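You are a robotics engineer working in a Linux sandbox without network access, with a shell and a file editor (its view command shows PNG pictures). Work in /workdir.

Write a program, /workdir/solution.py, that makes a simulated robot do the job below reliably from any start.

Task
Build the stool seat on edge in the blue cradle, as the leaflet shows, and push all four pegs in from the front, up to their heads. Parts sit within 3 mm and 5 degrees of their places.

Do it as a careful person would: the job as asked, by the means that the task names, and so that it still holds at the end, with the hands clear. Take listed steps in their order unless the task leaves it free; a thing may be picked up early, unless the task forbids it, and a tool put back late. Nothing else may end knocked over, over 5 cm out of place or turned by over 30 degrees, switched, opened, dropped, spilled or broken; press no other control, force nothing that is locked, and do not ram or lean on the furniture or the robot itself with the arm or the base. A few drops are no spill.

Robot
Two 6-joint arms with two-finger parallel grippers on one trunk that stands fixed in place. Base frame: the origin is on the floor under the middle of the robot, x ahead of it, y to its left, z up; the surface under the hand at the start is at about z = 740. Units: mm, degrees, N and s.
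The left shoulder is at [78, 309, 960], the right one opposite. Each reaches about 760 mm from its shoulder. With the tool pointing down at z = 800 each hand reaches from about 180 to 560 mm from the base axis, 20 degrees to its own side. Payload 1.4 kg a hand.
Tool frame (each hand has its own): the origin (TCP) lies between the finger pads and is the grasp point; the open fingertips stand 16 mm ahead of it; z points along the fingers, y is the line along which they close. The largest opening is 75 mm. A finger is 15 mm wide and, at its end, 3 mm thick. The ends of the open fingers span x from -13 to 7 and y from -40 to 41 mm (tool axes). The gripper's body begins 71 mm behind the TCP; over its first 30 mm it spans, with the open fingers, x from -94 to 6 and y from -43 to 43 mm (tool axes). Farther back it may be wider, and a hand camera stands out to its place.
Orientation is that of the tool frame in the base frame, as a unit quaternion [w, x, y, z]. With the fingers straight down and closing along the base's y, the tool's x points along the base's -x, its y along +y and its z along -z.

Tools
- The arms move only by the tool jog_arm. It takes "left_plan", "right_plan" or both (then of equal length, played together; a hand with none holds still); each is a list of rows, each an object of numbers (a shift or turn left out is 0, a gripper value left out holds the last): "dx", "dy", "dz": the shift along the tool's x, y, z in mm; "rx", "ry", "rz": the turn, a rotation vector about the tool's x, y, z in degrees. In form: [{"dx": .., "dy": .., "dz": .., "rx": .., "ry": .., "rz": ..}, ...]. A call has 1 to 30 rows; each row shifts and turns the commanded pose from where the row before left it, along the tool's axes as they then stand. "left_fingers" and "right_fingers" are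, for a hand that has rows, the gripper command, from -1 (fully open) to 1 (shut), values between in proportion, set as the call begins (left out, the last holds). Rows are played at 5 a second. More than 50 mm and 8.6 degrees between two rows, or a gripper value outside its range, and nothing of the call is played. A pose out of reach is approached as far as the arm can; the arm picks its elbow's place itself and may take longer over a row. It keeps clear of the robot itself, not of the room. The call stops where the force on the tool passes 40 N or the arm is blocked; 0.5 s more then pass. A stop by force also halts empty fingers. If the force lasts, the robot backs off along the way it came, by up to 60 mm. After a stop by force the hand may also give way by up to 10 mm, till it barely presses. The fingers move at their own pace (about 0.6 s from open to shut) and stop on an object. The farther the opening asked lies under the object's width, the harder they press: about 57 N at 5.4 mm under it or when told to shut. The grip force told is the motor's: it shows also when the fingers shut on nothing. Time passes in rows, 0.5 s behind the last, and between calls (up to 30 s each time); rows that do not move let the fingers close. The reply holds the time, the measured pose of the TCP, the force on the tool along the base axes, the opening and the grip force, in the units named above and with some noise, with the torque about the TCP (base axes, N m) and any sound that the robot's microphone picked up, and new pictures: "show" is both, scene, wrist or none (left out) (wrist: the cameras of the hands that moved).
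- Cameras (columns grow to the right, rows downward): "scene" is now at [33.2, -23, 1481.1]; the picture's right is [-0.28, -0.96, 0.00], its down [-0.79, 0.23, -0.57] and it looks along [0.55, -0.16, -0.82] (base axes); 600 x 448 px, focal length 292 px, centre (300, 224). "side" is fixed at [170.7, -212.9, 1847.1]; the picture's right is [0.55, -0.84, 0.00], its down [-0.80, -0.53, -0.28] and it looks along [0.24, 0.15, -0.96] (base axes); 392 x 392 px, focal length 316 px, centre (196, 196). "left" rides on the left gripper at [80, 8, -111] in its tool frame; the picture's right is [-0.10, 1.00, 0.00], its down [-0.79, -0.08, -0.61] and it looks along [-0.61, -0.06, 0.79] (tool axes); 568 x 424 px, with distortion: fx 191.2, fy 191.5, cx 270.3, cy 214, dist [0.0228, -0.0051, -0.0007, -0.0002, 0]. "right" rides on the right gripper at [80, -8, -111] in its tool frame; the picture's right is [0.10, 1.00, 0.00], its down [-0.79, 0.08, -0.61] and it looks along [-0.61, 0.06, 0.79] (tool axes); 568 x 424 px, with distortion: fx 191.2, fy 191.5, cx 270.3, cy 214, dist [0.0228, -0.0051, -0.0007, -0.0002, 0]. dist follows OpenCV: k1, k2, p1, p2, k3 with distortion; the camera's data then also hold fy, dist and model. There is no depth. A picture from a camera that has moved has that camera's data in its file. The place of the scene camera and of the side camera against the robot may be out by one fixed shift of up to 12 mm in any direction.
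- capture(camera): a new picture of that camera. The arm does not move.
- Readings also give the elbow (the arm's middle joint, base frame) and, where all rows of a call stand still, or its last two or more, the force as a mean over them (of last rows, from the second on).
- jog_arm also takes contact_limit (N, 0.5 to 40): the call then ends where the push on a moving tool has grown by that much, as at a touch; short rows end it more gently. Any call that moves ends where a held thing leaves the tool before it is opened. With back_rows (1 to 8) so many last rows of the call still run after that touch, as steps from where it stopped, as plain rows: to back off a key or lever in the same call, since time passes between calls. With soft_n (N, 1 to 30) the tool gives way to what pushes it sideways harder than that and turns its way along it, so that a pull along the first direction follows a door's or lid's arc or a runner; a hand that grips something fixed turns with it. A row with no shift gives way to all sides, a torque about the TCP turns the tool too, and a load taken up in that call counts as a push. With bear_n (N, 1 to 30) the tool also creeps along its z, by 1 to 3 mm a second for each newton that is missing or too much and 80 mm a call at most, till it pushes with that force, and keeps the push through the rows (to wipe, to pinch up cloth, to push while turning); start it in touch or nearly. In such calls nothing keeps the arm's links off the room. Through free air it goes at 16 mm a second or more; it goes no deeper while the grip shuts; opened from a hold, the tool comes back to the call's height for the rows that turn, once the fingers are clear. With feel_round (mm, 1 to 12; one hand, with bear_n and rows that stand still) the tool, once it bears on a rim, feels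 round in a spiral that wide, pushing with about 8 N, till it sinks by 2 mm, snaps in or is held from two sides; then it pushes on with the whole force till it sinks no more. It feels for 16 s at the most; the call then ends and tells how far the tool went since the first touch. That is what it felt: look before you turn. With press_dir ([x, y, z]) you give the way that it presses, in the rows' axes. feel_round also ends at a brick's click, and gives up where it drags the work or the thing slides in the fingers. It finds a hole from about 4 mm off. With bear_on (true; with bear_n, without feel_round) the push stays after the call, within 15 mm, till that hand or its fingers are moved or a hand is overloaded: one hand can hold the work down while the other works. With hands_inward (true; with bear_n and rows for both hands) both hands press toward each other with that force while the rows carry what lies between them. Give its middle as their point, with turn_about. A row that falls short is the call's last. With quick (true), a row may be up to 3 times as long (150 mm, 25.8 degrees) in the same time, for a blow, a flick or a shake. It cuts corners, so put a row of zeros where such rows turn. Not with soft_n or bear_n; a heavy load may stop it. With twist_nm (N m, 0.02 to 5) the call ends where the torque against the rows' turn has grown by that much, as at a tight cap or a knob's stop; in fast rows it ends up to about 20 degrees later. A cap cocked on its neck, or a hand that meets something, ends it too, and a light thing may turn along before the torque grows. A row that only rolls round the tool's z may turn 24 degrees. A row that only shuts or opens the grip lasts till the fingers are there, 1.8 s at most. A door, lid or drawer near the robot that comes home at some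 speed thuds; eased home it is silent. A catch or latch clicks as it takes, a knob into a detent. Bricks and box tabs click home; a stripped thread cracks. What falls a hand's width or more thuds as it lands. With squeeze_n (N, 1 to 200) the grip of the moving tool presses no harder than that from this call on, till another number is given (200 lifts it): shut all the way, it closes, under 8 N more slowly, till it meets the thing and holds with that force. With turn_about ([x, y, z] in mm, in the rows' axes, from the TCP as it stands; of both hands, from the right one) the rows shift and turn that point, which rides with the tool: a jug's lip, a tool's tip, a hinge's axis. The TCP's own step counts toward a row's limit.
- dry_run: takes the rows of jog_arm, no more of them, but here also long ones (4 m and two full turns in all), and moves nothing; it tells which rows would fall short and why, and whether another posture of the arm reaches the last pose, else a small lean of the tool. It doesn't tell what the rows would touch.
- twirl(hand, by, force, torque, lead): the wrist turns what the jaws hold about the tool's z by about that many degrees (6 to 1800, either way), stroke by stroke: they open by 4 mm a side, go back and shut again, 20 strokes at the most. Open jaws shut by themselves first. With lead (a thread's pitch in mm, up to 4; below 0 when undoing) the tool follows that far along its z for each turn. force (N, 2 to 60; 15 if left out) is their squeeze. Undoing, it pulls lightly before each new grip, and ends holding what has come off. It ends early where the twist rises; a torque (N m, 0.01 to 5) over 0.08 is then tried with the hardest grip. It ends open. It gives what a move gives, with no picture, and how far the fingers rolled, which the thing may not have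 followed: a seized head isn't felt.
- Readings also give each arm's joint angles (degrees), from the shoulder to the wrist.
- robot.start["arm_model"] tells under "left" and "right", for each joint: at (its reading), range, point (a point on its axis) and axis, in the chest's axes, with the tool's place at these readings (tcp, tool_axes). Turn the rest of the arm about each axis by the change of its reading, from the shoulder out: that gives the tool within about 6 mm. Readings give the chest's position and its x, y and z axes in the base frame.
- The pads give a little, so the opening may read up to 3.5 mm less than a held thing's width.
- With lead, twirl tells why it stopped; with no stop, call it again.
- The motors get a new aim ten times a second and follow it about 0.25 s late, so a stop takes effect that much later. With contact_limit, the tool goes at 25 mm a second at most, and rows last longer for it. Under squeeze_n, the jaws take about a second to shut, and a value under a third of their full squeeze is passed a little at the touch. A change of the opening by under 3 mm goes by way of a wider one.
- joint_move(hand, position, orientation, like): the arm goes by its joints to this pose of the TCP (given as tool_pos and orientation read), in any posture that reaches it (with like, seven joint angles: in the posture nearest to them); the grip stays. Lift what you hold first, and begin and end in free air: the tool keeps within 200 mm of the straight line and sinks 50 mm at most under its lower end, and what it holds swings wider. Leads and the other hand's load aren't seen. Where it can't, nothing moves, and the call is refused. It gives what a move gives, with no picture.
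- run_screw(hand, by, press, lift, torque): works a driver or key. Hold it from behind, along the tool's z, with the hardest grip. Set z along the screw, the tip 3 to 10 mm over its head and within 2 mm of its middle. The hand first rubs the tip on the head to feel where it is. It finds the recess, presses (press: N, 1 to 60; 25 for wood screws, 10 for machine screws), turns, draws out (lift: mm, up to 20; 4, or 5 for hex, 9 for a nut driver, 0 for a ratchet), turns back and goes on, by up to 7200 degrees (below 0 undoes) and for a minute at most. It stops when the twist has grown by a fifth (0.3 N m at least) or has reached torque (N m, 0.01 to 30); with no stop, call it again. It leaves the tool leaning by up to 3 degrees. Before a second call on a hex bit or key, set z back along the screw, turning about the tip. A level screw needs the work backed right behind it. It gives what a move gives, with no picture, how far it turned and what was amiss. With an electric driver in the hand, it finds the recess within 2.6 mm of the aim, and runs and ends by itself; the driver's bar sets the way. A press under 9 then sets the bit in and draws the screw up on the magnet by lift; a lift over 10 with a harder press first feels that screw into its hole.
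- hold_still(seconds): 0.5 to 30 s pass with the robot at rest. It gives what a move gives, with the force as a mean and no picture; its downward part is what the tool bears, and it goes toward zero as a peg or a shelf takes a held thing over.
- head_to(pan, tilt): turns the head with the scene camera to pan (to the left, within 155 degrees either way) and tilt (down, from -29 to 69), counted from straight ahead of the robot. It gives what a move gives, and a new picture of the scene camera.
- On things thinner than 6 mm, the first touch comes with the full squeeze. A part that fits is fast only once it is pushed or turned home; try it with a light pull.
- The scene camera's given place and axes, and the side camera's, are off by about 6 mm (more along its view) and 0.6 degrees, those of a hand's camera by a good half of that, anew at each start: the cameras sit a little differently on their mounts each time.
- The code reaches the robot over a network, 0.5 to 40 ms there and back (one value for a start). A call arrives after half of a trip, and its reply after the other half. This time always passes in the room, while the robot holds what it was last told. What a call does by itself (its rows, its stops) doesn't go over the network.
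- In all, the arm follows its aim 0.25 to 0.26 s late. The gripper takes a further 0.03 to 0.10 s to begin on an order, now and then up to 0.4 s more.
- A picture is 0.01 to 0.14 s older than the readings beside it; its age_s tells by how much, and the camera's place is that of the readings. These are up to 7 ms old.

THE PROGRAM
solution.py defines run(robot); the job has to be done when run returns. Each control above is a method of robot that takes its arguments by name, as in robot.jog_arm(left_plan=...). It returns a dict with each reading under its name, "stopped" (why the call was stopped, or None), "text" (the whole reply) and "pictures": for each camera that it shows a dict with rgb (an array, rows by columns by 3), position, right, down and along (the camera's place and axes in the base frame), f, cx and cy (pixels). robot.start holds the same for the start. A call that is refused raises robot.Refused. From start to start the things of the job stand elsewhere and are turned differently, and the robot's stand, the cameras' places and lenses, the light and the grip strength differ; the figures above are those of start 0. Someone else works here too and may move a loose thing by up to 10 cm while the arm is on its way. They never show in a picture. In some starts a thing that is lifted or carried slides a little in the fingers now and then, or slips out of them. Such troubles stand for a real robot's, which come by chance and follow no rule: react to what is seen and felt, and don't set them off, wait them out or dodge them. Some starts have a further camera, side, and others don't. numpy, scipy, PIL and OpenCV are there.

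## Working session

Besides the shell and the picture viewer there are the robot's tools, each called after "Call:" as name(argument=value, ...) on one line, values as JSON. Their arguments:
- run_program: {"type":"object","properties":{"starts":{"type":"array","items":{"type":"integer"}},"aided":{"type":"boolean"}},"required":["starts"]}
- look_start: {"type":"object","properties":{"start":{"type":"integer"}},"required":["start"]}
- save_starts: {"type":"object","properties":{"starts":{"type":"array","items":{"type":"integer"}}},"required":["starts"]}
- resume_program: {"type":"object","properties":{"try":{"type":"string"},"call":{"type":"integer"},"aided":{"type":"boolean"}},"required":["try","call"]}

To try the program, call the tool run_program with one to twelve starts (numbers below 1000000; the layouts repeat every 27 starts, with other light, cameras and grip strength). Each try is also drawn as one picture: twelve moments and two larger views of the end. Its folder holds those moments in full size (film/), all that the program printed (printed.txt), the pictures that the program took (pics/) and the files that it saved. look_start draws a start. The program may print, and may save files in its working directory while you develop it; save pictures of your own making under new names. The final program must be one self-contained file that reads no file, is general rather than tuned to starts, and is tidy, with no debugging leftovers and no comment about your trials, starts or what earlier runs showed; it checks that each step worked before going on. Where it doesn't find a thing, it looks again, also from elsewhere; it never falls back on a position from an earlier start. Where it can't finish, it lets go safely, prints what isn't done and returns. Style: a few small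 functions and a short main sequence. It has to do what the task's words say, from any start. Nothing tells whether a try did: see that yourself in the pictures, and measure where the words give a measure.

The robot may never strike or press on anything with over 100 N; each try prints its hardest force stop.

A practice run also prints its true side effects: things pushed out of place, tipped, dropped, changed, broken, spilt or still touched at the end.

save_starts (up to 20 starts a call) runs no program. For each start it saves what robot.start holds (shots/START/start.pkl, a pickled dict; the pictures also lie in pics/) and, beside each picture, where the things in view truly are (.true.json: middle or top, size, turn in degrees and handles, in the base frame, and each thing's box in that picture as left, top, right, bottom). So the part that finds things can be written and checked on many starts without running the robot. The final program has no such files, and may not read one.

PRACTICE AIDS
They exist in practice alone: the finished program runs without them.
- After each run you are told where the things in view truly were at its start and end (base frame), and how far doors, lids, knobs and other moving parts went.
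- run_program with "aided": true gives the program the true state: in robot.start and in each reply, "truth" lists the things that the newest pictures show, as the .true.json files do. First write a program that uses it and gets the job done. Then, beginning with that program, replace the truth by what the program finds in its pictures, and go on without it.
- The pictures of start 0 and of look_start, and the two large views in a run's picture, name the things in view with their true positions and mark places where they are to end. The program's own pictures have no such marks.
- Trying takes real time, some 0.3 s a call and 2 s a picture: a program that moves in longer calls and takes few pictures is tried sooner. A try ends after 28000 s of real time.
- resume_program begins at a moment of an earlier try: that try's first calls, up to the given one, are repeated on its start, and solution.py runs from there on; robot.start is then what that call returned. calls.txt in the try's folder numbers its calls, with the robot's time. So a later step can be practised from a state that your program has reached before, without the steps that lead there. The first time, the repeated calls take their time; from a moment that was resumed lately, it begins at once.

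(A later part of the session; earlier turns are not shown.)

```bash
cd /workdir; cat src/c_tracker.py
```

```text
# ---------------------------------------------------------------- fitting models to pictures

def sharpened(image):
    """The picture, crisped up as far as it takes to give all cameras about the same sharpness."""
    def slopes(picture, blur):
        return np.hypot(*np.gradient(cv2.GaussianBlur(picture.mean(2), (0, 0), blur)))

    detail, broad, fine = image - cv2.GaussianBlur(image, (0, 0), 1.3), slopes(image, 2), slopes(image, .5)
    edges = (broad > np.percentile(broad, 95)) & (fine >= .9 * cv2.dilate(fine, np.ones((3, 3))))
    return (image + float(np.clip(2.4 * (2.8 - np.median(fine[edges] / broad[edges])), 0, 2.5)) * detail).clip(0)


class View:
    """A picture, its camera's pose T and the bodies that are known to block its sight."""

    def __init__(self, picture):
        self.image = sharpened(picture['rgb'].astype(np.float32) / 255)
        self.raw = picture['rgb']  #dbg
        axes = np.column_stack([picture[key] for key in ('right', 'down', 'along')])
        self.T = pose(picture['position'], Rotation.from_matrix(axes).as_matrix())
        self.focal = np.array([picture['f'], picture.get('fy', picture['f'])])
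        self.centre = np.array([picture['cx'], picture['cy']])
        self.distortion = picture.get('dist', [0] * 5)
        self.blockers, self.sightings = [], None

    def project(self, points):
        p = apply(inv(self.T), points)
        depth = np.maximum(p[..., 2], 1e-3)
        x, y = p[..., 0] / depth, p[..., 1] / depth
        k1, k2, p1, p2, k3 = self.distortion
        r = np.minimum(x * x + y * y, 4.5)
        g = 1 + r * (k1 + r * (k2 + r * k3))
        return np.stack([x * g + 2 * p1 * x * y + p2 * (r + 2 * x * x),
                         y * g + 2 * p2 * x * y + p1 * (r + 2 * y * y)], -1) * self.focal + self.centre

    def rays(self, pixels):
        flat = ((pixels - self.centre) / self.focal)[:, None]
        flat = cv2.undistortPoints(flat, np.eye(3), np.array(self.distortion, float))[:, 0]
        return np.c_[flat, np.ones(len(flat))] @ self.T[:3, :3].T

    def grain(self):
        """Per pixel a complex number: twice the direction of the edge there, and up to 1 for its clearness."""
        smooth = cv2.GaussianBlur(self.image, (0, 0), .7)
        down, right = np.gradient(smooth - .5 * smooth.mean(2, keepdims=True), axis=(0, 1))
        field = gaussian_filter(((down - 1j * right) ** 2).sum(2) / (smooth.mean(2) + .05) ** 2, .9)
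        return field / (np.abs(field) + .002)

    def tint(self):
        """Per pixel the logarithms of red over green, of green over blue, and of green."""
        return np.log(cv2.GaussianBlur(self.image, (0, 0), 1) + .002) @ [[1, 0, 0], [-1, 1, 1], [0, -1, 0]]

    def at(self, field, pixels):
        column, row = np.moveaxis(np.rint(pixels * self.frames(pixels)[..., None]).astype(int), -1, 0)
        return field[row, column]

    def frames(self, pixels):
        return ((pixels > 3) & (pixels < np.array(self.image.shape[1::-1]) - 4)).all(-1)


def hidden(eye, points, bodies):
    """Which of the points the bodies hide from the eye."""
    result = np.zeros(len(points), bool)
    for shape, T in bodies:
        back = inv(T)
        result[~result] = shape.hides(apply(back, eye), apply(back, points[~result]))
    return result


def outline(view, bodies, others):
    """The bodies' visible edge points, with their pixels, normals in the picture and weights."""
    eye, found = view.T[:3, 3], []
    for number, (shape, T) in enumerate(bodies):
        facing = shape.faces @ np.r_[apply(inv(T), eye), 1] > 0
        keep = facing.any(1) & ~(facing.all(1) & shape.blunt)
        found.append((apply(T, shape.points[keep]), shape.steps[keep] @ T[:3, :3].T, shape.edge[keep] + 1000 * number))
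    points, steps, edge = map(np.concatenate, zip(*found))
    seen = view.frames(view.project(points))
    seen[seen] = ~hidden(eye, points[seen], [*bodies, *others, *view.blockers])
    points, steps, edge = points[seen], steps[seen], edge[seen]
    pixels = view.project(points)
    along = view.project(points + steps / 2) - view.project(points - steps / 2)
    length = norm(along, axis=1) + 1e-9
    normals, weights = along[:, ::-1] * [-1, 1] / length[:, None], np.minimum(length / 3, 1.3)
    a, b = cKDTree(pixels).query_pairs(4, output_type='ndarray').T
    blurred = ((edge[a] != edge[b]) & (np.abs((normals[a] * normals[b]).sum(1)) > .8)
               & (np.abs(((pixels[a] - pixels[b]) * normals[a]).sum(1)) < 2.2))
    weights[np.r_[a[blurred], b[blurred]]] *= .25
    return points, pixels, normals, weights


def nearest_edges(view, pixels, normals, reach):
    """For each half-pixel offset along each normal: the nearest edge in the picture and its strength."""
    offsets = np.arange(-reach - 1.5, reach + 1.6, .5)
    profile = 0
    for aside in (-1.2, 0, 1.2):
        spots = (pixels + aside * normals[:, ::-1] * [-1, 1])[:, None] + offsets[:, None] * normals[:, None]
        profile += cv2.remap(view.image, spots.astype(np.float32), None, cv2.INTER_CUBIC,
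                             borderMode=cv2.BORDER_REPLICATE) / 3
    change = profile[:, 4:] - profile[:, :-4]
    slope = norm(change - .5 * change.mean(2, keepdims=True), axis=2)
    a, b, c, offsets = slope[:, :-2], slope[:, 1:-1], slope[:, 2:], offsets[3:-3]
    contrast = 14.3 * b / (profile[:, 3:-3].mean(2) + .05)
    peak = (b >= a) & (b > c) & (contrast > .3)
    place = np.where(peak, offsets + .25 * (a - c) / np.minimum(a - 2 * b + c, -1e-9), 1e3)
    strength = np.where(peak, contrast ** 2 / (contrast ** 2 + 1), 0)
    rows, index = np.arange(len(pixels))[:, None], np.arange(len(offsets))
    below = np.maximum.accumulate(np.where(peak, index, 0), 1)
    above = np.minimum.accumulate(np.where(peak, index, index[-1])[:, ::-1], 1)[:, ::-1]
    pull = [strength[rows, i] / (1 + (place[rows, i] - offsets) ** 2) for i in (below, above)]
    best = np.where(pull[0] > pull[1], below, above)
    return place[rows, best], strength[rows, best]


class Fit:
    """The motion that lays bodies on their edges in a view, given its covariance in some frame.

    move: that motion, in the world; twist and cov: the same in the frame, and what is left unsure;
    weight: how much edge should be visible; quality: the share of it that was found.
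    """

    def __init__(self, view, bodies, frame, cov, others=(), guesses=200, start=0):
        basis, u = np.linalg.cholesky(cov), np.zeros(6) + start
        self.quality, self.weight, information = 0, 0, np.eye(6)
        for count, scale in ((guesses, 1), (guesses // 5 + 1, .25), (1, 0), (1, 0)):
            move = frame @ twist(basis @ u) @ inv(frame)
            points, pixels, normals, weights = outline(view, [(s, move @ T) for s, T in bodies], others)
            if len(points) < 8:
                break
            self.weight = weights.sum()
            if count > 1 and len(points) > 400:
                some = RNG.choice(len(points), 400, replace=False)
                points, pixels, normals, weights = points[some], pixels[some], normals[some], weights[some]
            nudged = [view.project(points + .01 * (b[:3] + np.cross(np.radians(b[3:]), points)))
                      for b in (adjoint(shift(*(move @ frame)[:3, 3] - frame[:3, 3]) @ frame) @ basis).T]
            J = 100 * ((np.array(nudged) - pixels) * normals).sum(2).T
            tries = RNG.normal(size=(count, 6)) * scale * (np.arange(count) > 0)[:, None]
            reach = int(np.clip(4 + 2.5 * scale * np.percentile(norm(J, axis=1), 80), 4, 45))
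            u, self.quality, information = descend(u, tries, J, weights, *nearest_edges(view, pixels, normals, reach))
        self.twist, self.cov = basis @ u, basis @ inv(information) @ basis.T
        self.move = frame @ twist(self.twist) @ inv(frame)
        self.found = self.weight > 8 and self.quality > .5


class PartFit(Fit):
    """The fit of one small body, whose apparent size is a poor measure of its distance."""

    def __init__(self, view, shape, T, frame, cov, others, guesses=200):
        depth = np.r_[(view.T - T)[:3, 3] @ frame[:3, :3] * .8 / shape.size, 0, 0, 0]
        total = cov + np.outer(depth, depth)
        super().__init__(view, [(shape, T)], frame, total, others, guesses)
        self.raw = self.move @ T  #dbg
        gain = cov @ inv(total)
        self.twist, self.cov = gain @ self.twist, cov - gain @ (total - self.cov) @ gain.T
        self.T = frame @ twist(self.twist) @ inv(frame) @ T


def descend(u, tries, J, weights, place, strength):
    """Robust least squares from many starting points at once; gives the best of them."""
    rows, middle = np.arange(len(J)), place.shape[1] // 2
    JJ = (J[:, :, None] * J[:, None]).reshape(len(J), -1)
    for width in (4, 3, 2.5, 2, 1.5, 1.2, 1, .8, .8) if len(tries) > 1 else (.8, .7, .6, .6):
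        offsets = tries @ J.T
        i = np.clip(np.rint(2 * offsets) + middle, 0, 2 * middle).astype(int)
        miss = place[rows, i] - offsets
        match = weights * strength[rows, i] / (1 + (miss / width) ** 2)
        w = match / (width ** 2 + miss ** 2)
        information = (w @ JJ).reshape(-1, 6, 6) + np.eye(6)
        tries = tries + solve(information, ((w * miss) @ J - tries - u)[..., None])[..., 0]
    best = np.argmax(match.sum(1) - .5 * ((tries + u) ** 2).sum(1))
    return u + tries[best], match[best].sum() / weights.sum(), information[best]
```

```bash
cd /workdir; cat src/d_arm.py
```

```text
# ---------------------------------------------------------------- the arms

OPEN, EMPTY = 75, 6  # the widest opening, and one that is narrower than any part
DRAG = np.array([.45, 1.8, 1., 1.5, 1.05, .9])  # how far each joint trails its aim, to begin with
SPRINGS = np.array([40, 40, 40, 5, 5, 5])  # the joints' stiffness in N m per radian
RUN_UP = .8  # a joint stops repeatably only after this much travel in one direction
RUN_IN = 18  # and the tool only after this long a run

# An arm's errors: per joint an offset, a backlash, a sag and a passing error; a shift of its base;
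# a twist of its tool.
OFFSET, BACKLASH, SAG, PASSING, BASE, TOOL = (slice(a, b) for a, b in
                                              ((0, 6), (6, 12), (12, 18), (18, 24), (24, 27), (27, 33)))
ERROR_SIZES = np.r_[[1.5, 2, 2, 2.5, 2, 3], [.25] * 6, [.7] * 6, [.1, .12, .12, .25, .25, .25], [8] * 3, [1] * 3, [.4] * 3]


def finger_points():
    points = []
    for z in (16, 11, 5, -2, -10, -20, -31, -43, -55, -68):
        x0, x1, thick = (np.interp(-z, -FINGER_SECTIONS[:, 0], column) for column in FINGER_SECTIONS.T[1:])
        points += [(x, y, z) for x in np.linspace(x0, x1, int((x1 - x0) / 11) + 2) for y in (0, thick)]
    return np.array(points)


# The hand as balls (x, y, z, radius): palm, motor and the camera's rod.
FINGER_POINTS = finger_points()
HAND_BALLS = np.array([(x, y, -86, 18) for x in (-80, -56, -32, -8) for y in (-30, -10, 10, 30)]
                      + [(-44, 0, -120, 35), (-44, 0, -155, 38), (10, 0, -130, 14), (35, 0, -130, 14),
                         (60, 0, -125, 14)])


def hand_bodies(T, width):
    return [(PALM, T), *((finger, T @ shift(y=s * width / 2)) for s, finger in zip(SIDES, FINGERS))]


def with_radius(points, radius):
    return np.c_[points, np.full(len(points), radius)]


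def eased(path):
    """The path without its first point, and slowing down at its end."""
    path = list(path)
    for k in range(2):
        if np.abs(path[-1] - path[-2]).max() > .6:
            path.insert(-1, .3 * path[-2] + .7 * path[-1])
    return path[1:]


class Arm:
    """One arm. Joint angles q and poses are true ones, as far as its errors have been learned."""

    def __init__(self, robot, name):
        self.robot, self.name = robot, name
        start, model = robot.start, robot.start['arm_model'][name]
        chest = pose(start['chest position'], Rotation.from_matrix(np.transpose(start['chest axes'])).as_matrix())
        self.used = np.diff(model['range'])[:, 0] > 0
        self.zero, self.limits, pivots, axes = (np.array(model[key])[self.used] for key in ('at', 'range', 'point', 'axis'))
        self.pivots, self.axes = apply(chest, pivots), axes @ chest[:3, :3].T / norm(axes, axis=1)[:, None]
        self.screws = np.zeros((6, 4, 4))
        self.screws[:, :3, :3] = np.cross(np.eye(3), self.axes[:, None])
        self.screws[:, :3, 3] = np.cross(self.pivots, self.axes)
        self.rest = chest @ pose(model['tcp'], Rotation.from_matrix(np.transpose(model['tool_axes'])).as_matrix())
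        self.errors, self.cov = np.zeros(len(ERROR_SIZES)), np.diag(ERROR_SIZES ** 2)
        self.side, self.bias, self.drag = np.zeros(6), np.zeros(6), DRAG.copy()
        self.read(start)
        self.aim = self.reading.copy()
        self.mount = inv(self.chain(self.reading)[0]) @ View(start['pictures'][name]).T
        self.held, self.grip, self.grip_cov = None, EYE, None  # the part in the hand, and its pose in the tool's axes
        self.way_out = None  # the shift that takes the hand clear of what it works on

    def chain(self, q):
        """The tool's pose, the joints' pivots, and the tool's twist (own axes) per degree of each joint."""
        angles = np.radians(q - self.zero)[:, None, None]
        turns = EYE + np.sin(angles) * self.screws + (1 - np.cos(angles)) * (self.screws @ self.screws)
        links = np.array(list(itertools.accumulate(turns, np.matmul)))
        T = links[-1] @ self.rest
        pivots = (links[:, :3, :3] @ self.pivots[..., None])[..., 0] + links[:, :3, 3]
        axes = (links[:, :3, :3] @ self.axes[..., None])[..., 0] @ T[:3, :3]
        return T, pivots, np.hstack([np.radians(np.cross(axes, (T[:3, 3] - pivots) @ T[:3, :3])), axes]).T

    def invert(self, goal, q):
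        """The joint angles nearest to q for that pose of the bare chain, and by how much they miss it."""
        scale = np.array([1, 1, 1, 3, 3, 3])
        for _ in range(25):
            T, _, J = self.chain(q)
            step = inv(T) @ goal
            miss = np.r_[step[:3, 3], np.degrees(cv2.Rodrigues(step[:3, :3])[0][:, 0])] * scale
            J = J * scale[:, None]
            change = solve(J.T @ J + .01 * np.eye(6), J.T @ miss)
            before, q = q, np.clip(q + change / max(1, np.abs(change).max() / 25), *self.limits.T)
            if np.abs(q - before).max() < 1e-3:
                break
        return q, norm(miss)

    def read(self, reply):
        w, *xyz = reply[self.name + '_orientation']
        T = pose(reply[self.name + '_tool_pos'], Rotation.from_quat([*xyz, w]).as_matrix())
        rounded = np.array(reply[self.name + '_joint angles'])[self.used]
        rough, _, J = self.chain(rounded)
        self.reading = rounded + solve(J.T @ J + 10 * np.eye(6), J.T @ untwist(inv(rough) @ T))
        self.width = reply[self.name + '_width']

    def error_terms(self, q):
        """The matrix that turns the error parameters into errors of the joint angles."""
        T, _, J = self.chain(q)
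        load = T[2, :3] @ (J[:3] + np.radians(np.cross(J[3:].T, [-40, 0, -90])).T) / 5
        return np.hstack([np.eye(6), np.diag(self.side), np.diag(load), np.eye(6), np.zeros((6, 9))])

    @property
    def q(self):
        return self.reading + self.error_terms(self.reading) @ self.errors

    def place(self, q):
        return shift(*self.errors[BASE]) @ self.chain(q)[0] @ twist(self.errors[TOOL])

    @property
    def T(self):
        return self.place(self.q)

    def reach(self, T, near=None):
        """The joint angles for a pose of the tool, or None where it is out of reach."""
        goal = shift(*-self.errors[BASE]) @ T @ inv(twist(self.errors[TOOL]))
        if near is None:
            wrist, rest = (apply(P, (-44, 0, -170)) - self.pivots[0] for P in (goal, self.rest))
            swing = np.degrees(np.arctan2(wrist[1], wrist[0]) - np.arctan2(rest[1], rest[0]))
            near = np.r_[self.zero[0] + swing * self.axes[0, 2], 20, 80, 20, 90, 0]
        q, miss = self.invert(goal, near)
        return q if miss < .3 and self.leeway(q) > 0 else None

    def leeway(self, q):
        """How far the joints are from the ends of their useful ranges."""
        reading = q - self.errors[OFFSET]
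        return min((reading - self.limits[:, 0]).min(), (self.limits[:, 1] - reading).min()) - 2.5

    def sensitivity(self):
        """The tool's twist per unit of each error parameter."""
        T, _, J = self.chain(self.q)
        H = J @ self.error_terms(self.reading)
        H[:3, BASE], H[:, TOOL] = T[:3, :3].T, np.eye(6)
        return H

    def doubt(self):
        H = self.sensitivity()
        return H @ self.cov @ H.T

    def calibrate(self, fit):
        """Takes in a fit of fixed things that was made in the tool's frame with self.doubt()."""
        doubt = self.doubt()
        gain = self.cov @ self.sensitivity().T @ inv(doubt)
        self.errors += gain @ untwist(inv(twist(fit.twist)))
        self.cov -= gain @ (doubt - fit.cov) @ gain.T

    def forget(self, share):
        """Lets the passing errors fade by that share, and the offsets drift a little."""
        keep = np.ones(len(self.errors))
        keep[PASSING] = 1 - share
        self.errors *= keep
        self.cov = self.cov * keep * keep[:, None] + np.diag((1 - keep ** 2) * ERROR_SIZES ** 2)
        self.cov[OFFSET, OFFSET] += .02 * share ** 2 * np.eye(6)

    def hand_balls(self, width, T, fine=False):
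        """The hand at pose T as balls (x, y, z, radius)."""
        points = np.vstack([(FINGER_POINTS + (0, width / 2, 0)) * (1, s, 1) for s in SIDES])
        fingers = with_radius(points, 0) if fine else with_radius(points[::5], 6)
        balls = np.vstack([fingers, HAND_BALLS, [*self.mount[:3, 3] + (3, 0, -6), 20]])
        return np.c_[apply(T, balls[:, :3]), balls[:, 3]]

    def balls(self, q, width=None, load=True, fine=False):
        """The arm from the elbow on, its hand and its load as balls."""
        T, pivots = self.place(q), self.chain(q)[1] + self.errors[BASE]
        balls = [self.hand_balls(self.width if width is None else width, T, fine),
                 with_radius(np.vstack([np.linspace(pivots[2], pivots[3], 6), pivots[4]]), 48)]
        if load and self.held:
            balls.append(with_radius(apply(T @ self.grip, self.held.shape.points[::5 if fine else 20]), 0))
        return np.vstack(balls)

    def play(self, aims, **options):
        """Sends the motors through these joint aims."""
        path = [self.aim]
        for aim in np.clip(aims, *(self.limits + (.5, -.5)).T):
            step = untwist(inv(self.chain(path[-1])[0]) @ self.chain(aim)[0])
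            path += list(np.linspace(path[-1], aim, int(max(norm(step[:3]) / 45, norm(step[3:]) / 7.5)) + 2)[1:])
        for first in range(0, len(path) - 1, 30):
            piece = path[first:first + 31]
            steps = [untwist(inv(self.chain(a)[0]) @ self.chain(b)[0]) for a, b in zip(piece, piece[1:])]
            rows = [dict(zip(('dx', 'dy', 'dz', 'rx', 'ry', 'rz'), step.tolist())) for step in steps]
            reply = self.robot.jog_arm(**{self.name + '_plan': rows}, **options)
            self.read(reply)
            self.aim = piece[-1]
            short = any('out of reach' in key for key in reply) and (np.abs(self.aim - self.reading) > DRAG + 3).any()
            if reply['stopped'] or any('out of reach' in key for key in reply): log(reply['text'], self.aim, self.reading)  #dbg
            if reply['stopped'] or short:
                self.aim, self.bias, self.side = self.reading.copy(), np.zeros(6), np.zeros(6)
                raise Setback(f"the {self.name} arm stopped: {reply['stopped'] or 'out of reach'}")
        if self.held and self.width < EMPTY:
            raise Setback(f'the {self.name} hand has lost its part')

    def follow(self, path, free=True):
        """Moves through true joint angles, leading each joint by its drag. In free air that is learned."""
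        aims, last, run = [], self.q, np.zeros(6)
        path = eased([last, *path])
        for q in path:
            side = np.where(np.abs(q - last) > .05, np.sign(q - last), self.side)
            run = np.where(side == self.side, run, 0) + np.abs(q - last)
            self.side, last = side, q
            aims.append(q - self.error_terms(q) @ self.errors + self.bias + side * self.drag)
        travel = np.abs(path[-1] - self.q).max()
        self.play(aims + aims[-1:])
        jlog(self, path, run, free)  #dbg
        if free:
            surprise = (self.aim - self.reading - self.bias - self.side * self.drag) * (run > .6)
            self.drag = np.clip(self.drag + .2 * surprise.clip(-1, 1) * self.side, .6 * DRAG, 1.4 * DRAG)
            if travel > 8:  # nothing was touched, so the motors' aim is not quite where it was thought to be
                self.aim, self.bias = self.aim - self.bias - .6 * surprise, np.zeros(6)
            else:
                self.bias = np.clip(self.bias + .3 * surprise, -.5 * DRAG, .5 * DRAG)
        self.forget(min(1, (.15 if free else .6) + travel / 20))

    def line(self, goal, step=12):
        """The joint path that takes the tool straight to the goal."""
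        start, path = self.T, [self.q]
        change = untwist(inv(start) @ goal)
        count = int(max(norm(change[:3]) / step, norm(change[3:]) / 4)) + 1
        for k in range(count):
            path.append(self.reach(start @ twist(change * (k + 1) / count), path[-1]))
            if path[-1] is None:
                raise Setback(f'the {self.name} hand does not reach far enough')
        return path[1:]

    def leave(self):
        """Takes the hand clear of what it works on, as far as it reaches."""
        offset, self.way_out = self.way_out, None
        for share in (1, .7, .4) if offset is not None else ():
            goal = shift(*share * offset) @ self.T
            if self.reach(goal, self.q) is not None:
                return self.follow(self.line(goal, 4), free=False)

    def settle(self, goal, way, beyond=0):
        """Runs along the way to the goal, each joint with a run-up; and without a halt so far beyond, where it may touch."""
        start = self.line(shift(*-RUN_IN * way) @ goal)
        end = self.reach(goal, start[-1])
        if end is None:
            raise Setback(f'the {self.name} hand does not reach far enough')
        step = end - start[-1]
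        side = np.where((np.abs(step) > .2) | (self.side == 0), np.copysign(1, step), self.side)
        run_up = np.linspace(end - side * np.maximum(np.abs(step), RUN_UP), end, 6)
        onward = np.linspace(end, end + step * (step * side > 0) * beyond / RUN_IN, beyond // 3 + 1)[1:]
        self.follow([*start[:-1], run_up[0], *run_up, *onward], free=not beyond)

    def advance(self, goal):
        """Goes on to a goal close by, perhaps in contact, without turning a joint back by a mere trifle."""
        path = self.line(goal, 2.5)
        step = path[-1] - self.q
        self.follow(np.where((step * self.side < 0) & (np.abs(step) < .3), self.q, path), free=False)

    def shove(self, force, point):
        """Presses briefly with a force at a point, leading each joint as far as its spring needs for that."""
        J, force = self.chain(self.q)[2], force @ self.T[:3, :3]
        torques = force @ np.degrees(J[:3]) + np.cross(apply(inv(self.T), point), force) @ J[3:]
        lead = np.degrees(torques / 1000 / SPRINGS)
        self.play([self.aim + share * lead for share in (.3, .6, 1, 1, .6, .3, 0, 0)])
        self.forget(.8)

    def relax(self):
        """Takes the strain out of the joints, so that the hand does not jump when it lets go."""
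        self.play([self.reading + self.bias] * 2)
        self.side = np.zeros(6)

    def fingers(self, width):
        self.play([self.aim] * 4, **{self.name + '_fingers': float(np.clip(1 - 2 * width / OPEN, -1, 1))})
```

```bash
cd /workdir; cat src/e_bench.py src/f_finding.py
```

```text
# ---------------------------------------------------------------- the stool

class Joint:
    """Where a part goes in the cradle, what it goes into and which way, and its leading points.

    The stages tell how far the part has yet to go when these points enter, when it is caught by
    the joint, when the hand may let go of it, and when it counts as home.
    """

    def __init__(self, name, shape, place, hosts, axis, tips, stages):
        self.name, self.shape, self.T, self.hosts = name, shape, shift(*place), hosts
        self.axis, self.tips = np.array(axis, float), np.array(tips, float)
        self.depth, self.caught, self.enough, self.home = stages


RAIL_TIPS = [(0, -PITCH - 15, -15), (0, PITCH + 15, -15)]
SLAT_TIPS = [(0, -15, -109), (0, 15, -109)]
BOTTOM = Joint('bottom rail', RAIL, (0, 0, 48.5), [], -UP, RAIL_TIPS, (27, 12, 2, 2))
SLATS = [Joint(f'{name} slat', SLAT, (0, y, 143.5), [BOTTOM], -UP, SLAT_TIPS, (29, 27.8, 14, 3))
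         for name, y in (('left', PITCH), ('middle', 0), ('right', -PITCH))]
TOP = Joint('top rail', RAIL, (0, 0, 238.5), SLATS, -UP, RAIL_TIPS, (29, 27.8, 14, 2))
PEGS = [Joint(f'{name} peg of the {hosts[0].name}', PEG, hosts[0].T[:3, 3] + (-11.3, y, 0), hosts, (1, 0, 0),
              [(22.5, 0, 0)], (23.2, 13, 8, 1.8))
        for hosts in ([TOP, *SLATS], [BOTTOM]) for name, y in (('left', PITCH), ('right', -PITCH))]
JOINTS = [BOTTOM, *SLATS, TOP, *PEGS]


# ---------------------------------------------------------------- what stands on the bench

BOARD = 9  # the parts boards' height over the table


class Part:
    """A thing with its pose T in the world, and the covariance of that pose along the world's axes."""

    def __init__(self, shape, T, cov=None):
        self.shape, self.T, self.cov = shape, T, cov


class Bench:
    """The robot and all that is known of its workplace."""

    def __init__(self, robot):
        self.robot = robot
        self.arms = [Arm(robot, name) for name in ('left', 'right')]
        self.cradle, self.loose, self.sockets = None, [], []
        self.built = {}  # for each joint that holds its part: how far that still has to go in
        self.surveyed, self.setbacks = False, 0
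        self.sway = EYE  # how the work has moved in the cradle

    def other(self, arm):
        return self.arms[arm is self.arms[0]]

    def seat(self, joint):
        return self.sway @ self.cradle.T @ joint.T

    def way(self, joint):
        return self.seat(joint)[:3, :3] @ joint.axis

    def offset(self, joint, T):
        """How far a part at T still has to go in, and how far its leading points are off to the side."""
        off = apply(inv(self.seat(joint)) @ T, joint.tips) - joint.tips
        togo = -off @ joint.axis
        return togo.max(), np.abs(off + togo[:, None] * joint.axis).max()

    def bodies(self, things):
        return [(thing.shape, self.seat(thing) if thing in JOINTS else thing.T) for thing in things]

    def standing(self, *but):
        """The bodies of all things that stand on the bench."""
        return self.bodies(thing for thing in [self.cradle, *self.built, *self.loose, *self.sockets] if thing not in but)

    def loads(self):
        return [(arm.held.shape, arm.T @ arm.grip) for arm in self.arms if arm.held]

    def needs(self, shape):
        return any(joint.shape is shape and joint not in self.built for joint in JOINTS)

    def missing(self, shape):
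        """How many parts of a shape are not accounted for."""
        known = [*self.built, *self.loose, *(arm.held for arm in self.arms if arm.held)]
        return sum(joint.shape is shape for joint in JOINTS) - sum(thing.shape is shape for thing in known)

    def hands(self):
        return [body for arm in self.arms for body in hand_bodies(arm.T, arm.width)]

    def fit(self, view, things, frame, cov):
        """Fits some of the things, moved as one, to a view; from many starts if they may be far off."""
        starts = [0, *RNG.normal(size=(min(80, int(np.trace(cov[:3, :3]) / 15)), 6))] if self.cradle in things else [0]
        bodies, others = self.bodies(things), self.standing(*things) + self.loads()
        fit = max((Fit(view, bodies, frame, cov, others, start=start) for start in starts), key=lambda fit: fit.quality)
        note(view, 'fixed' if self.cradle in things else 'near', fit, [(s, fit.move @ T) for s, T in self.bodies(things)], self.standing(*things) + self.loads())  #dbg
        return fit

    def view(self, arm, steady=True):
        """A new picture from a hand's camera. The arm is calibrated on the cradle, and on the work if that is steady."""
        reply = self.robot.jog_arm(**{arm.name + '_plan': [{}]}, show='wrist')
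        arm.read(reply)
        view = View(reply['pictures'][arm.name])
        view.arm = arm  #dbg
        view.T, view.blockers = arm.T @ arm.mount, self.hands()
        seated = [joint for joint, togo in self.built.items() if steady and togo <= joint.home]
        fit = self.fit(view, [self.cradle, *seated], arm.T, arm.doubt())
        if fit.weight > 40 and fit.quality > (.5 if arm.errors.any() else .73):
            arm.calibrate(fit)
        view.T, view.blockers = arm.T @ arm.mount, self.hands()
        return view

    def refit(self, view, part):
        """Updates a part's pose from a view, if it shows there about where it is expected."""
        others = self.standing(part) + self.loads()
        fit = PartFit(view, part.shape, part.T, shift(*part.T[:3, 3]), part.cov + spread(1, .4), others)
        note(view, 'part', fit, [(part.shape, fit.raw)], others)  #dbg
        if fit.found:
            part.T, part.cov = fit.T, fit.cov
        return fit.found


class Room:
    """The obstacles for one arm at one moment."""

    def __init__(self, bench, arm, more=(), floor=BOARD, but=(), alone=False, slack=0):
        self.arm, self.cradle = arm, bench.cradle.T
        blocks = [(T, bounds) for shape, T in [*bench.standing(*but), *more] for bounds in shape.bounds]
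        blocks += [(self.cradle, [(-2000, -2000, -500), (2000, 2000, floor)]),  # the table
                   (self.cradle, [(175, -230, 0), (900, 230, 290)]),  # the leaflet
                   (self.cradle, [(340, -2000, 0), (900, 2000, 2000)]),  # the wall
                   (EYE, [(-200, -400, 740), (168, 400, 930)]), (EYE, [(-200, -90, 840), (70, 90, 1600)])]  # the trunk
        self.frames = np.array([inv(T @ shift(*np.mean(bounds, 0))) for T, bounds in blocks])
        self.halves = np.array([np.ptp(bounds, axis=0) / 2 - slack for _, bounds in blocks])
        other = bench.other(arm)
        self.balls = None if alone else other.balls(other.q, load=other.held not in but)

    def gap(self, balls):
        """The least distance of the balls from the things."""
        local = np.abs(self.frames[:, :3, :3] @ balls[:, :3].T + self.frames[:, :3, 3:]) - self.halves[..., None]
        return (norm(local.clip(0), axis=1) + local.max(1).clip(None, 0) - balls[:, 3]).min()

    def clearance(self, q, width=None, load=True):
        gap = self.gap(self.arm.balls(q, width, load, fine=True))
        if self.balls is None:
            return gap
        balls = self.arm.balls(q, width, load)
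        apart = norm(balls[:, None, :3] - self.balls[:, :3], axis=2) - balls[:, 3:] - self.balls[:, 3]
        return min(gap, apart.min() - 10)

    def steps(self, a, b, length):
        ends = [self.arm.place(q)[:3, 3] for q in (a, (a + b) / 2, b)]
        count = int(max(norm(np.diff(ends, axis=0), axis=1).sum() / length, np.abs(b - a).max() * 6 / length)) + 1
        return np.linspace(a, b, count + 1)[1:]

    def route(self, goal):
        """A free joint path to the goal, with a wide margin if there is room for that."""
        for margin in (25, 8):
            corners = self.detour(self.arm.q, goal, margin)
            if corners:
                return np.vstack([self.steps(a, b, 35) for a, b in zip(corners, corners[1:])])
        raise Setback(f'no free way for the {self.arm.name} hand')

    def detour(self, start, goal, margin):
        """The corners of a joint path that is tighter than the margin only near its ends, or None."""
        ends = [(self.arm.place(q)[:3, 3], self.clearance(q) - 2) for q in (start, goal)]

        def free(a, b):
            for q in RNG.permutation(self.steps(a, b, 18)):
                here = self.arm.place(q)[:3, 3]
                if self.clearance(q) < min(margin, *(gap + margin / 125 * norm(here - end) for end, gap in ends)):
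                    return False
            return True

        if free(start, goal):
            return [start, goal]
        trees = [[[start]], [[goal]]]
        for attempt in range(600):
            scatter = RNG.normal(size=6) * min(40, 8 + attempt / 4) - (0, 8, 0, 0, 0, 0)
            via = start + (goal - start) * RNG.random() + scatter
            if self.arm.leeway(via) < 0 or self.clearance(via) < margin:
                continue
            legs = [next((path + [via] for path in tree[:1] + sorted(tree[1:], key=lambda p: norm(p[-1] - via))[:2]
                          if free(path[-1], via)), None) for tree in trees]
            if all(legs):
                return legs[0] + legs[1][-2::-1]
            for tree, leg in zip(trees, legs):
                tree += [leg] if leg else []
        return None


def travel(bench, arm, goal):
    """Takes the tool to a pose, round all obstacles."""
    q = arm.reach(goal)
    if q is None:
        raise Setback(f'the {arm.name} hand does not reach far enough')
    arm.follow(Room(bench, arm).route(q))


# ---------------------------------------------------------------- finding things

TABLE = 740
# Each kind of part: what is seen of it at rest, and its pose over the surface.
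RESTS = [(SLAT, STORED_SLAT, shift(z=110)), (SLAT, SLAT, shift(z=7) @ turn(y=90)),
         (RAIL, RAIL, shift(z=15)), (RAIL, RAIL, shift(z=12) @ turn(y=90)), (PEG, PEG, shift(z=7))]
# The tint of each thing, and how much that varies with the light.
TINTS = {CRADLE: ((-.1, -.16, -.55), (.16, .16, .6)), RAIL: ((.12, .31, -.22), (.18, .2, .45)),
         SLAT: ((.15, .25, -.38), (.13, .16, .45)), PEG: ((.42, .52, -.55), (.18, .2, .55))}
TINTS[STORED_SLAT] = TINTS[SLAT]


def resemblance(view, shape, pixels, along, weights, inner):
    """How well outlines, lengthwise and crosswise alike, and the tint within them match the picture."""
    way = np.exp(2j * np.angle(along))
    share = .5 + .5 * np.cos(np.angle(way) - np.angle((weights * way).sum(-1, keepdims=True)))
    match = view.frames(pixels) * (view.at(view.grain, pixels) * way.conj()).real
    lengthwise, crosswise = ((w * match).sum(-1) / (w.sum(-1) + 1e-9) for w in (weights * share, weights * (1 - share)))
    tint, width = TINTS[shape]
    off = (((view.at(view.tint, inner) - tint) / width) ** 2).sum(-1)
    return np.sqrt(lengthwise.clip(0) * (crosswise + .1).clip(0) * (view.frames(inner) / (1 + off ** 3)).mean(-1))


def likeness(bench, view, part):
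    """How much the view shows the part where it is thought to be, and how much of it should show."""
    others, inner = bench.standing(part) + bench.loads(), apply(part.T, part.shape.core)
    _, pixels, normals, weights = outline(view, [(part.shape, part.T)], others)
    inner = inner[~hidden(view.T[:3, 3], inner, others + view.blockers)]
    if not len(inner):
        return 0, 1e-3
    score = resemblance(view, part.shape, pixels, normals @ (1j, -1), weights, view.project(inner))
    return score * (len(inner) / len(part.shape.core)) ** .4, weights.sum() + 1e-3


def placed(points, places):
    """The points, laid down at each of some places (x, y, z, turn in radians)."""
    flat = points[..., :2] @ (1, 1j) * np.exp(1j * places[:, 3:]) + places[:, :1] + 1j * places[:, 1:2]
    return np.stack([flat.real, flat.imag, points[..., 2] + places[:, 2:3]], -1)


def guess_places(view, points, steps, levels, count=200000):
    """Places that put one of these level edge points on an edge in the picture."""
    eye, pixels = view.T[:3, 3], np.argwhere(np.abs(view.grain) > .4)[:, ::-1]
    along = np.exp(.5j * np.angle(view.at(view.grain, pixels)))
    i, k, z = RNG.integers(len(pixels), size=count), RNG.integers(len(points), size=count), RNG.choice(levels, count)
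    a, b = ((eye[:2] + ray[:, :2] * ((points[k, 2] + z - eye[2]) / ray[:, 2].clip(None, -1e-3))[:, None]) @ (1, 1j)
            for ray in (view.rays(pixels + step)[i] for step in (0, np.c_[along.real, along.imag])))
    yaw = np.angle((b - a) * RNG.choice(SIDES, count) / (steps[k, :2] @ (1, 1j)))
    flat = a - points[k, :2] @ (1, 1j) * np.exp(1j * yaw)
    return np.c_[flat.real, flat.imag, z, yaw]


def candidates(view, shape, rest, levels, possible):
    """The few poses in which a shape at rest looks most like something in the view."""
    points, steps, faces = apply(rest, shape.points), shape.steps @ rest[:3, :3].T, shape.faces @ inv(rest)

    def rate(places, some):
        eye = placed((view.T[:3, 3] - places[:, :3])[:, None], places * (0, 0, 0, -1))[:, 0]
        facing = (np.einsum('nk,sfk->nsf', eye, faces[some, :, :3]) + faces[some, :, 3] > 0).any(2)
        a, b, inner = (view.project(placed(p, places)) for p in (points[some], (points + steps)[some], apply(rest, shape.core)))
        return resemblance(view, shape, a, (b - a) @ (1, 1j), facing * norm(b - a, axis=2), inner)

    upper = (np.abs(steps[:, 2]) < .01) & (faces[..., 2] > .5).any(1)
    places = guess_places(view, points[upper], steps[upper], levels)
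    places = places[possible(places[:, :3])][:40000]
    for samples, jitter in ((60, 4), (150, 2), (300, 0)):
        some = RNG.choice(len(points), samples)
        scores = np.concatenate([rate(places[i:i + 4000], some) for i in range(0, len(places), 4000)] + [[]])
        places = places[np.argsort(-scores)[:(scores > .1).sum()]]
        places = places[np.sort(np.unique(places // (8, 8, 99, .3), axis=0, return_index=True)[1])][:250]
        places = np.vstack([places, *(places + jitter * RNG.normal(size=places.shape) * (1, 1, 0, 1 / shape.size)
                                      for _ in range(9 * (jitter > 0)))])
    apart = [p for i, p in enumerate(places) if (norm(places[:i, :2] - p[:2], axis=1) > 15).all()]
    return [shift(*p[:3]) @ turn(z=np.degrees(p[3])) @ rest for p in apart[:7]]


def resting(shape):
    """The covariance of the pose of a part that has only been glimpsed at rest."""
    return spread(5, 5, 4, *[1.5 if shape is RAIL else .7] * 2, 1.5 + 120 / shape.size)


class Sighting(Part):
    """Something that might be a loose part of some kind."""

    def __init__(self, kind, shape, T):
        super().__init__(shape, T, resting(shape))
        self.kind, self.fitted = kind, {}

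    def support(self, bench, views):
        """Its likeness in the views, best and mean alike, and the part as the most telling view shows it."""
        for view in views:
            if view not in self.fitted:
                self.fitted[view] = Part(self.shape, self.T, self.cov + spread(2, .5))
                bench.refit(view, self.fitted[view])
        scores, weights = np.transpose([likeness(bench, view, self.fitted[view]) for view in views])
        return (scores.max() + np.average(scores, weights=weights)) / 2, self.fitted[views[np.argmax(scores * weights)]]


def sightings(bench, view):
    """Whatever in a view might be a loose part."""
    def on_bench(points):
        x, y, z = apply(inv(bench.cradle.T), points).T
        over_cradle = (np.abs(x) < 70) & (np.abs(y) < 140)
        return (x > -200) & (x < np.where(np.abs(y) < 230, 170, 240)) & (np.abs(y) < 560) & ((z > BOARD + 5) == over_cradle)

    found = [Sighting(kind, shape, T) for kind, shape, rest in RESTS
             if bench.needs(kind) and (kind is not PEG or view.T[2, 3] < TABLE + 550)
             for T in candidates(view, shape, rest, TABLE + np.array([BOARD, BOARD, 20]), on_bench)]
    for sighting in found:
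        bench.refit(view, sighting)
    return [sighting for sighting in found if likeness(bench, view, sighting)[0] > .2]


def take_stock(bench, views):
    """Takes those sightings for the loose parts that all views bear out best, and that don't overlap."""
    bench.sockets = [socket for socket in bench.sockets if all(norm((part.T - socket.T)[:3, 3]) > 25 for part in bench.loose)]
    bench.loose, options = [], []
    for view in views:
        view.sightings = sightings(bench, view) if view.sightings is None else view.sightings
        options += view.sightings
    while True:
        taken = bench.bodies([bench.cradle, *bench.built, *bench.loose])
        options = [option for option in options if bench.missing(option.kind) > 0 and not any(
            shape.holds(apply(inv(T) @ option.T, option.shape.core)).any() for shape, T in taken)]
        best = least((-score - .2 * (option.shape is STORED_SLAT), option, part) for option in options
                     for score, part in [option.support(bench, views)] if score > .31)
        if not best:
            return
        _, option, part = best
        options.remove(option)
        bench.loose.append(Part(option.kind, part.T, part.cov))
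        bench.loose[-1].score = -best[0] - .2 * (part.shape is STORED_SLAT)  #dbg
        if option.shape is STORED_SLAT:
            bench.sockets.append(Part(SOCKET, part.T))
```

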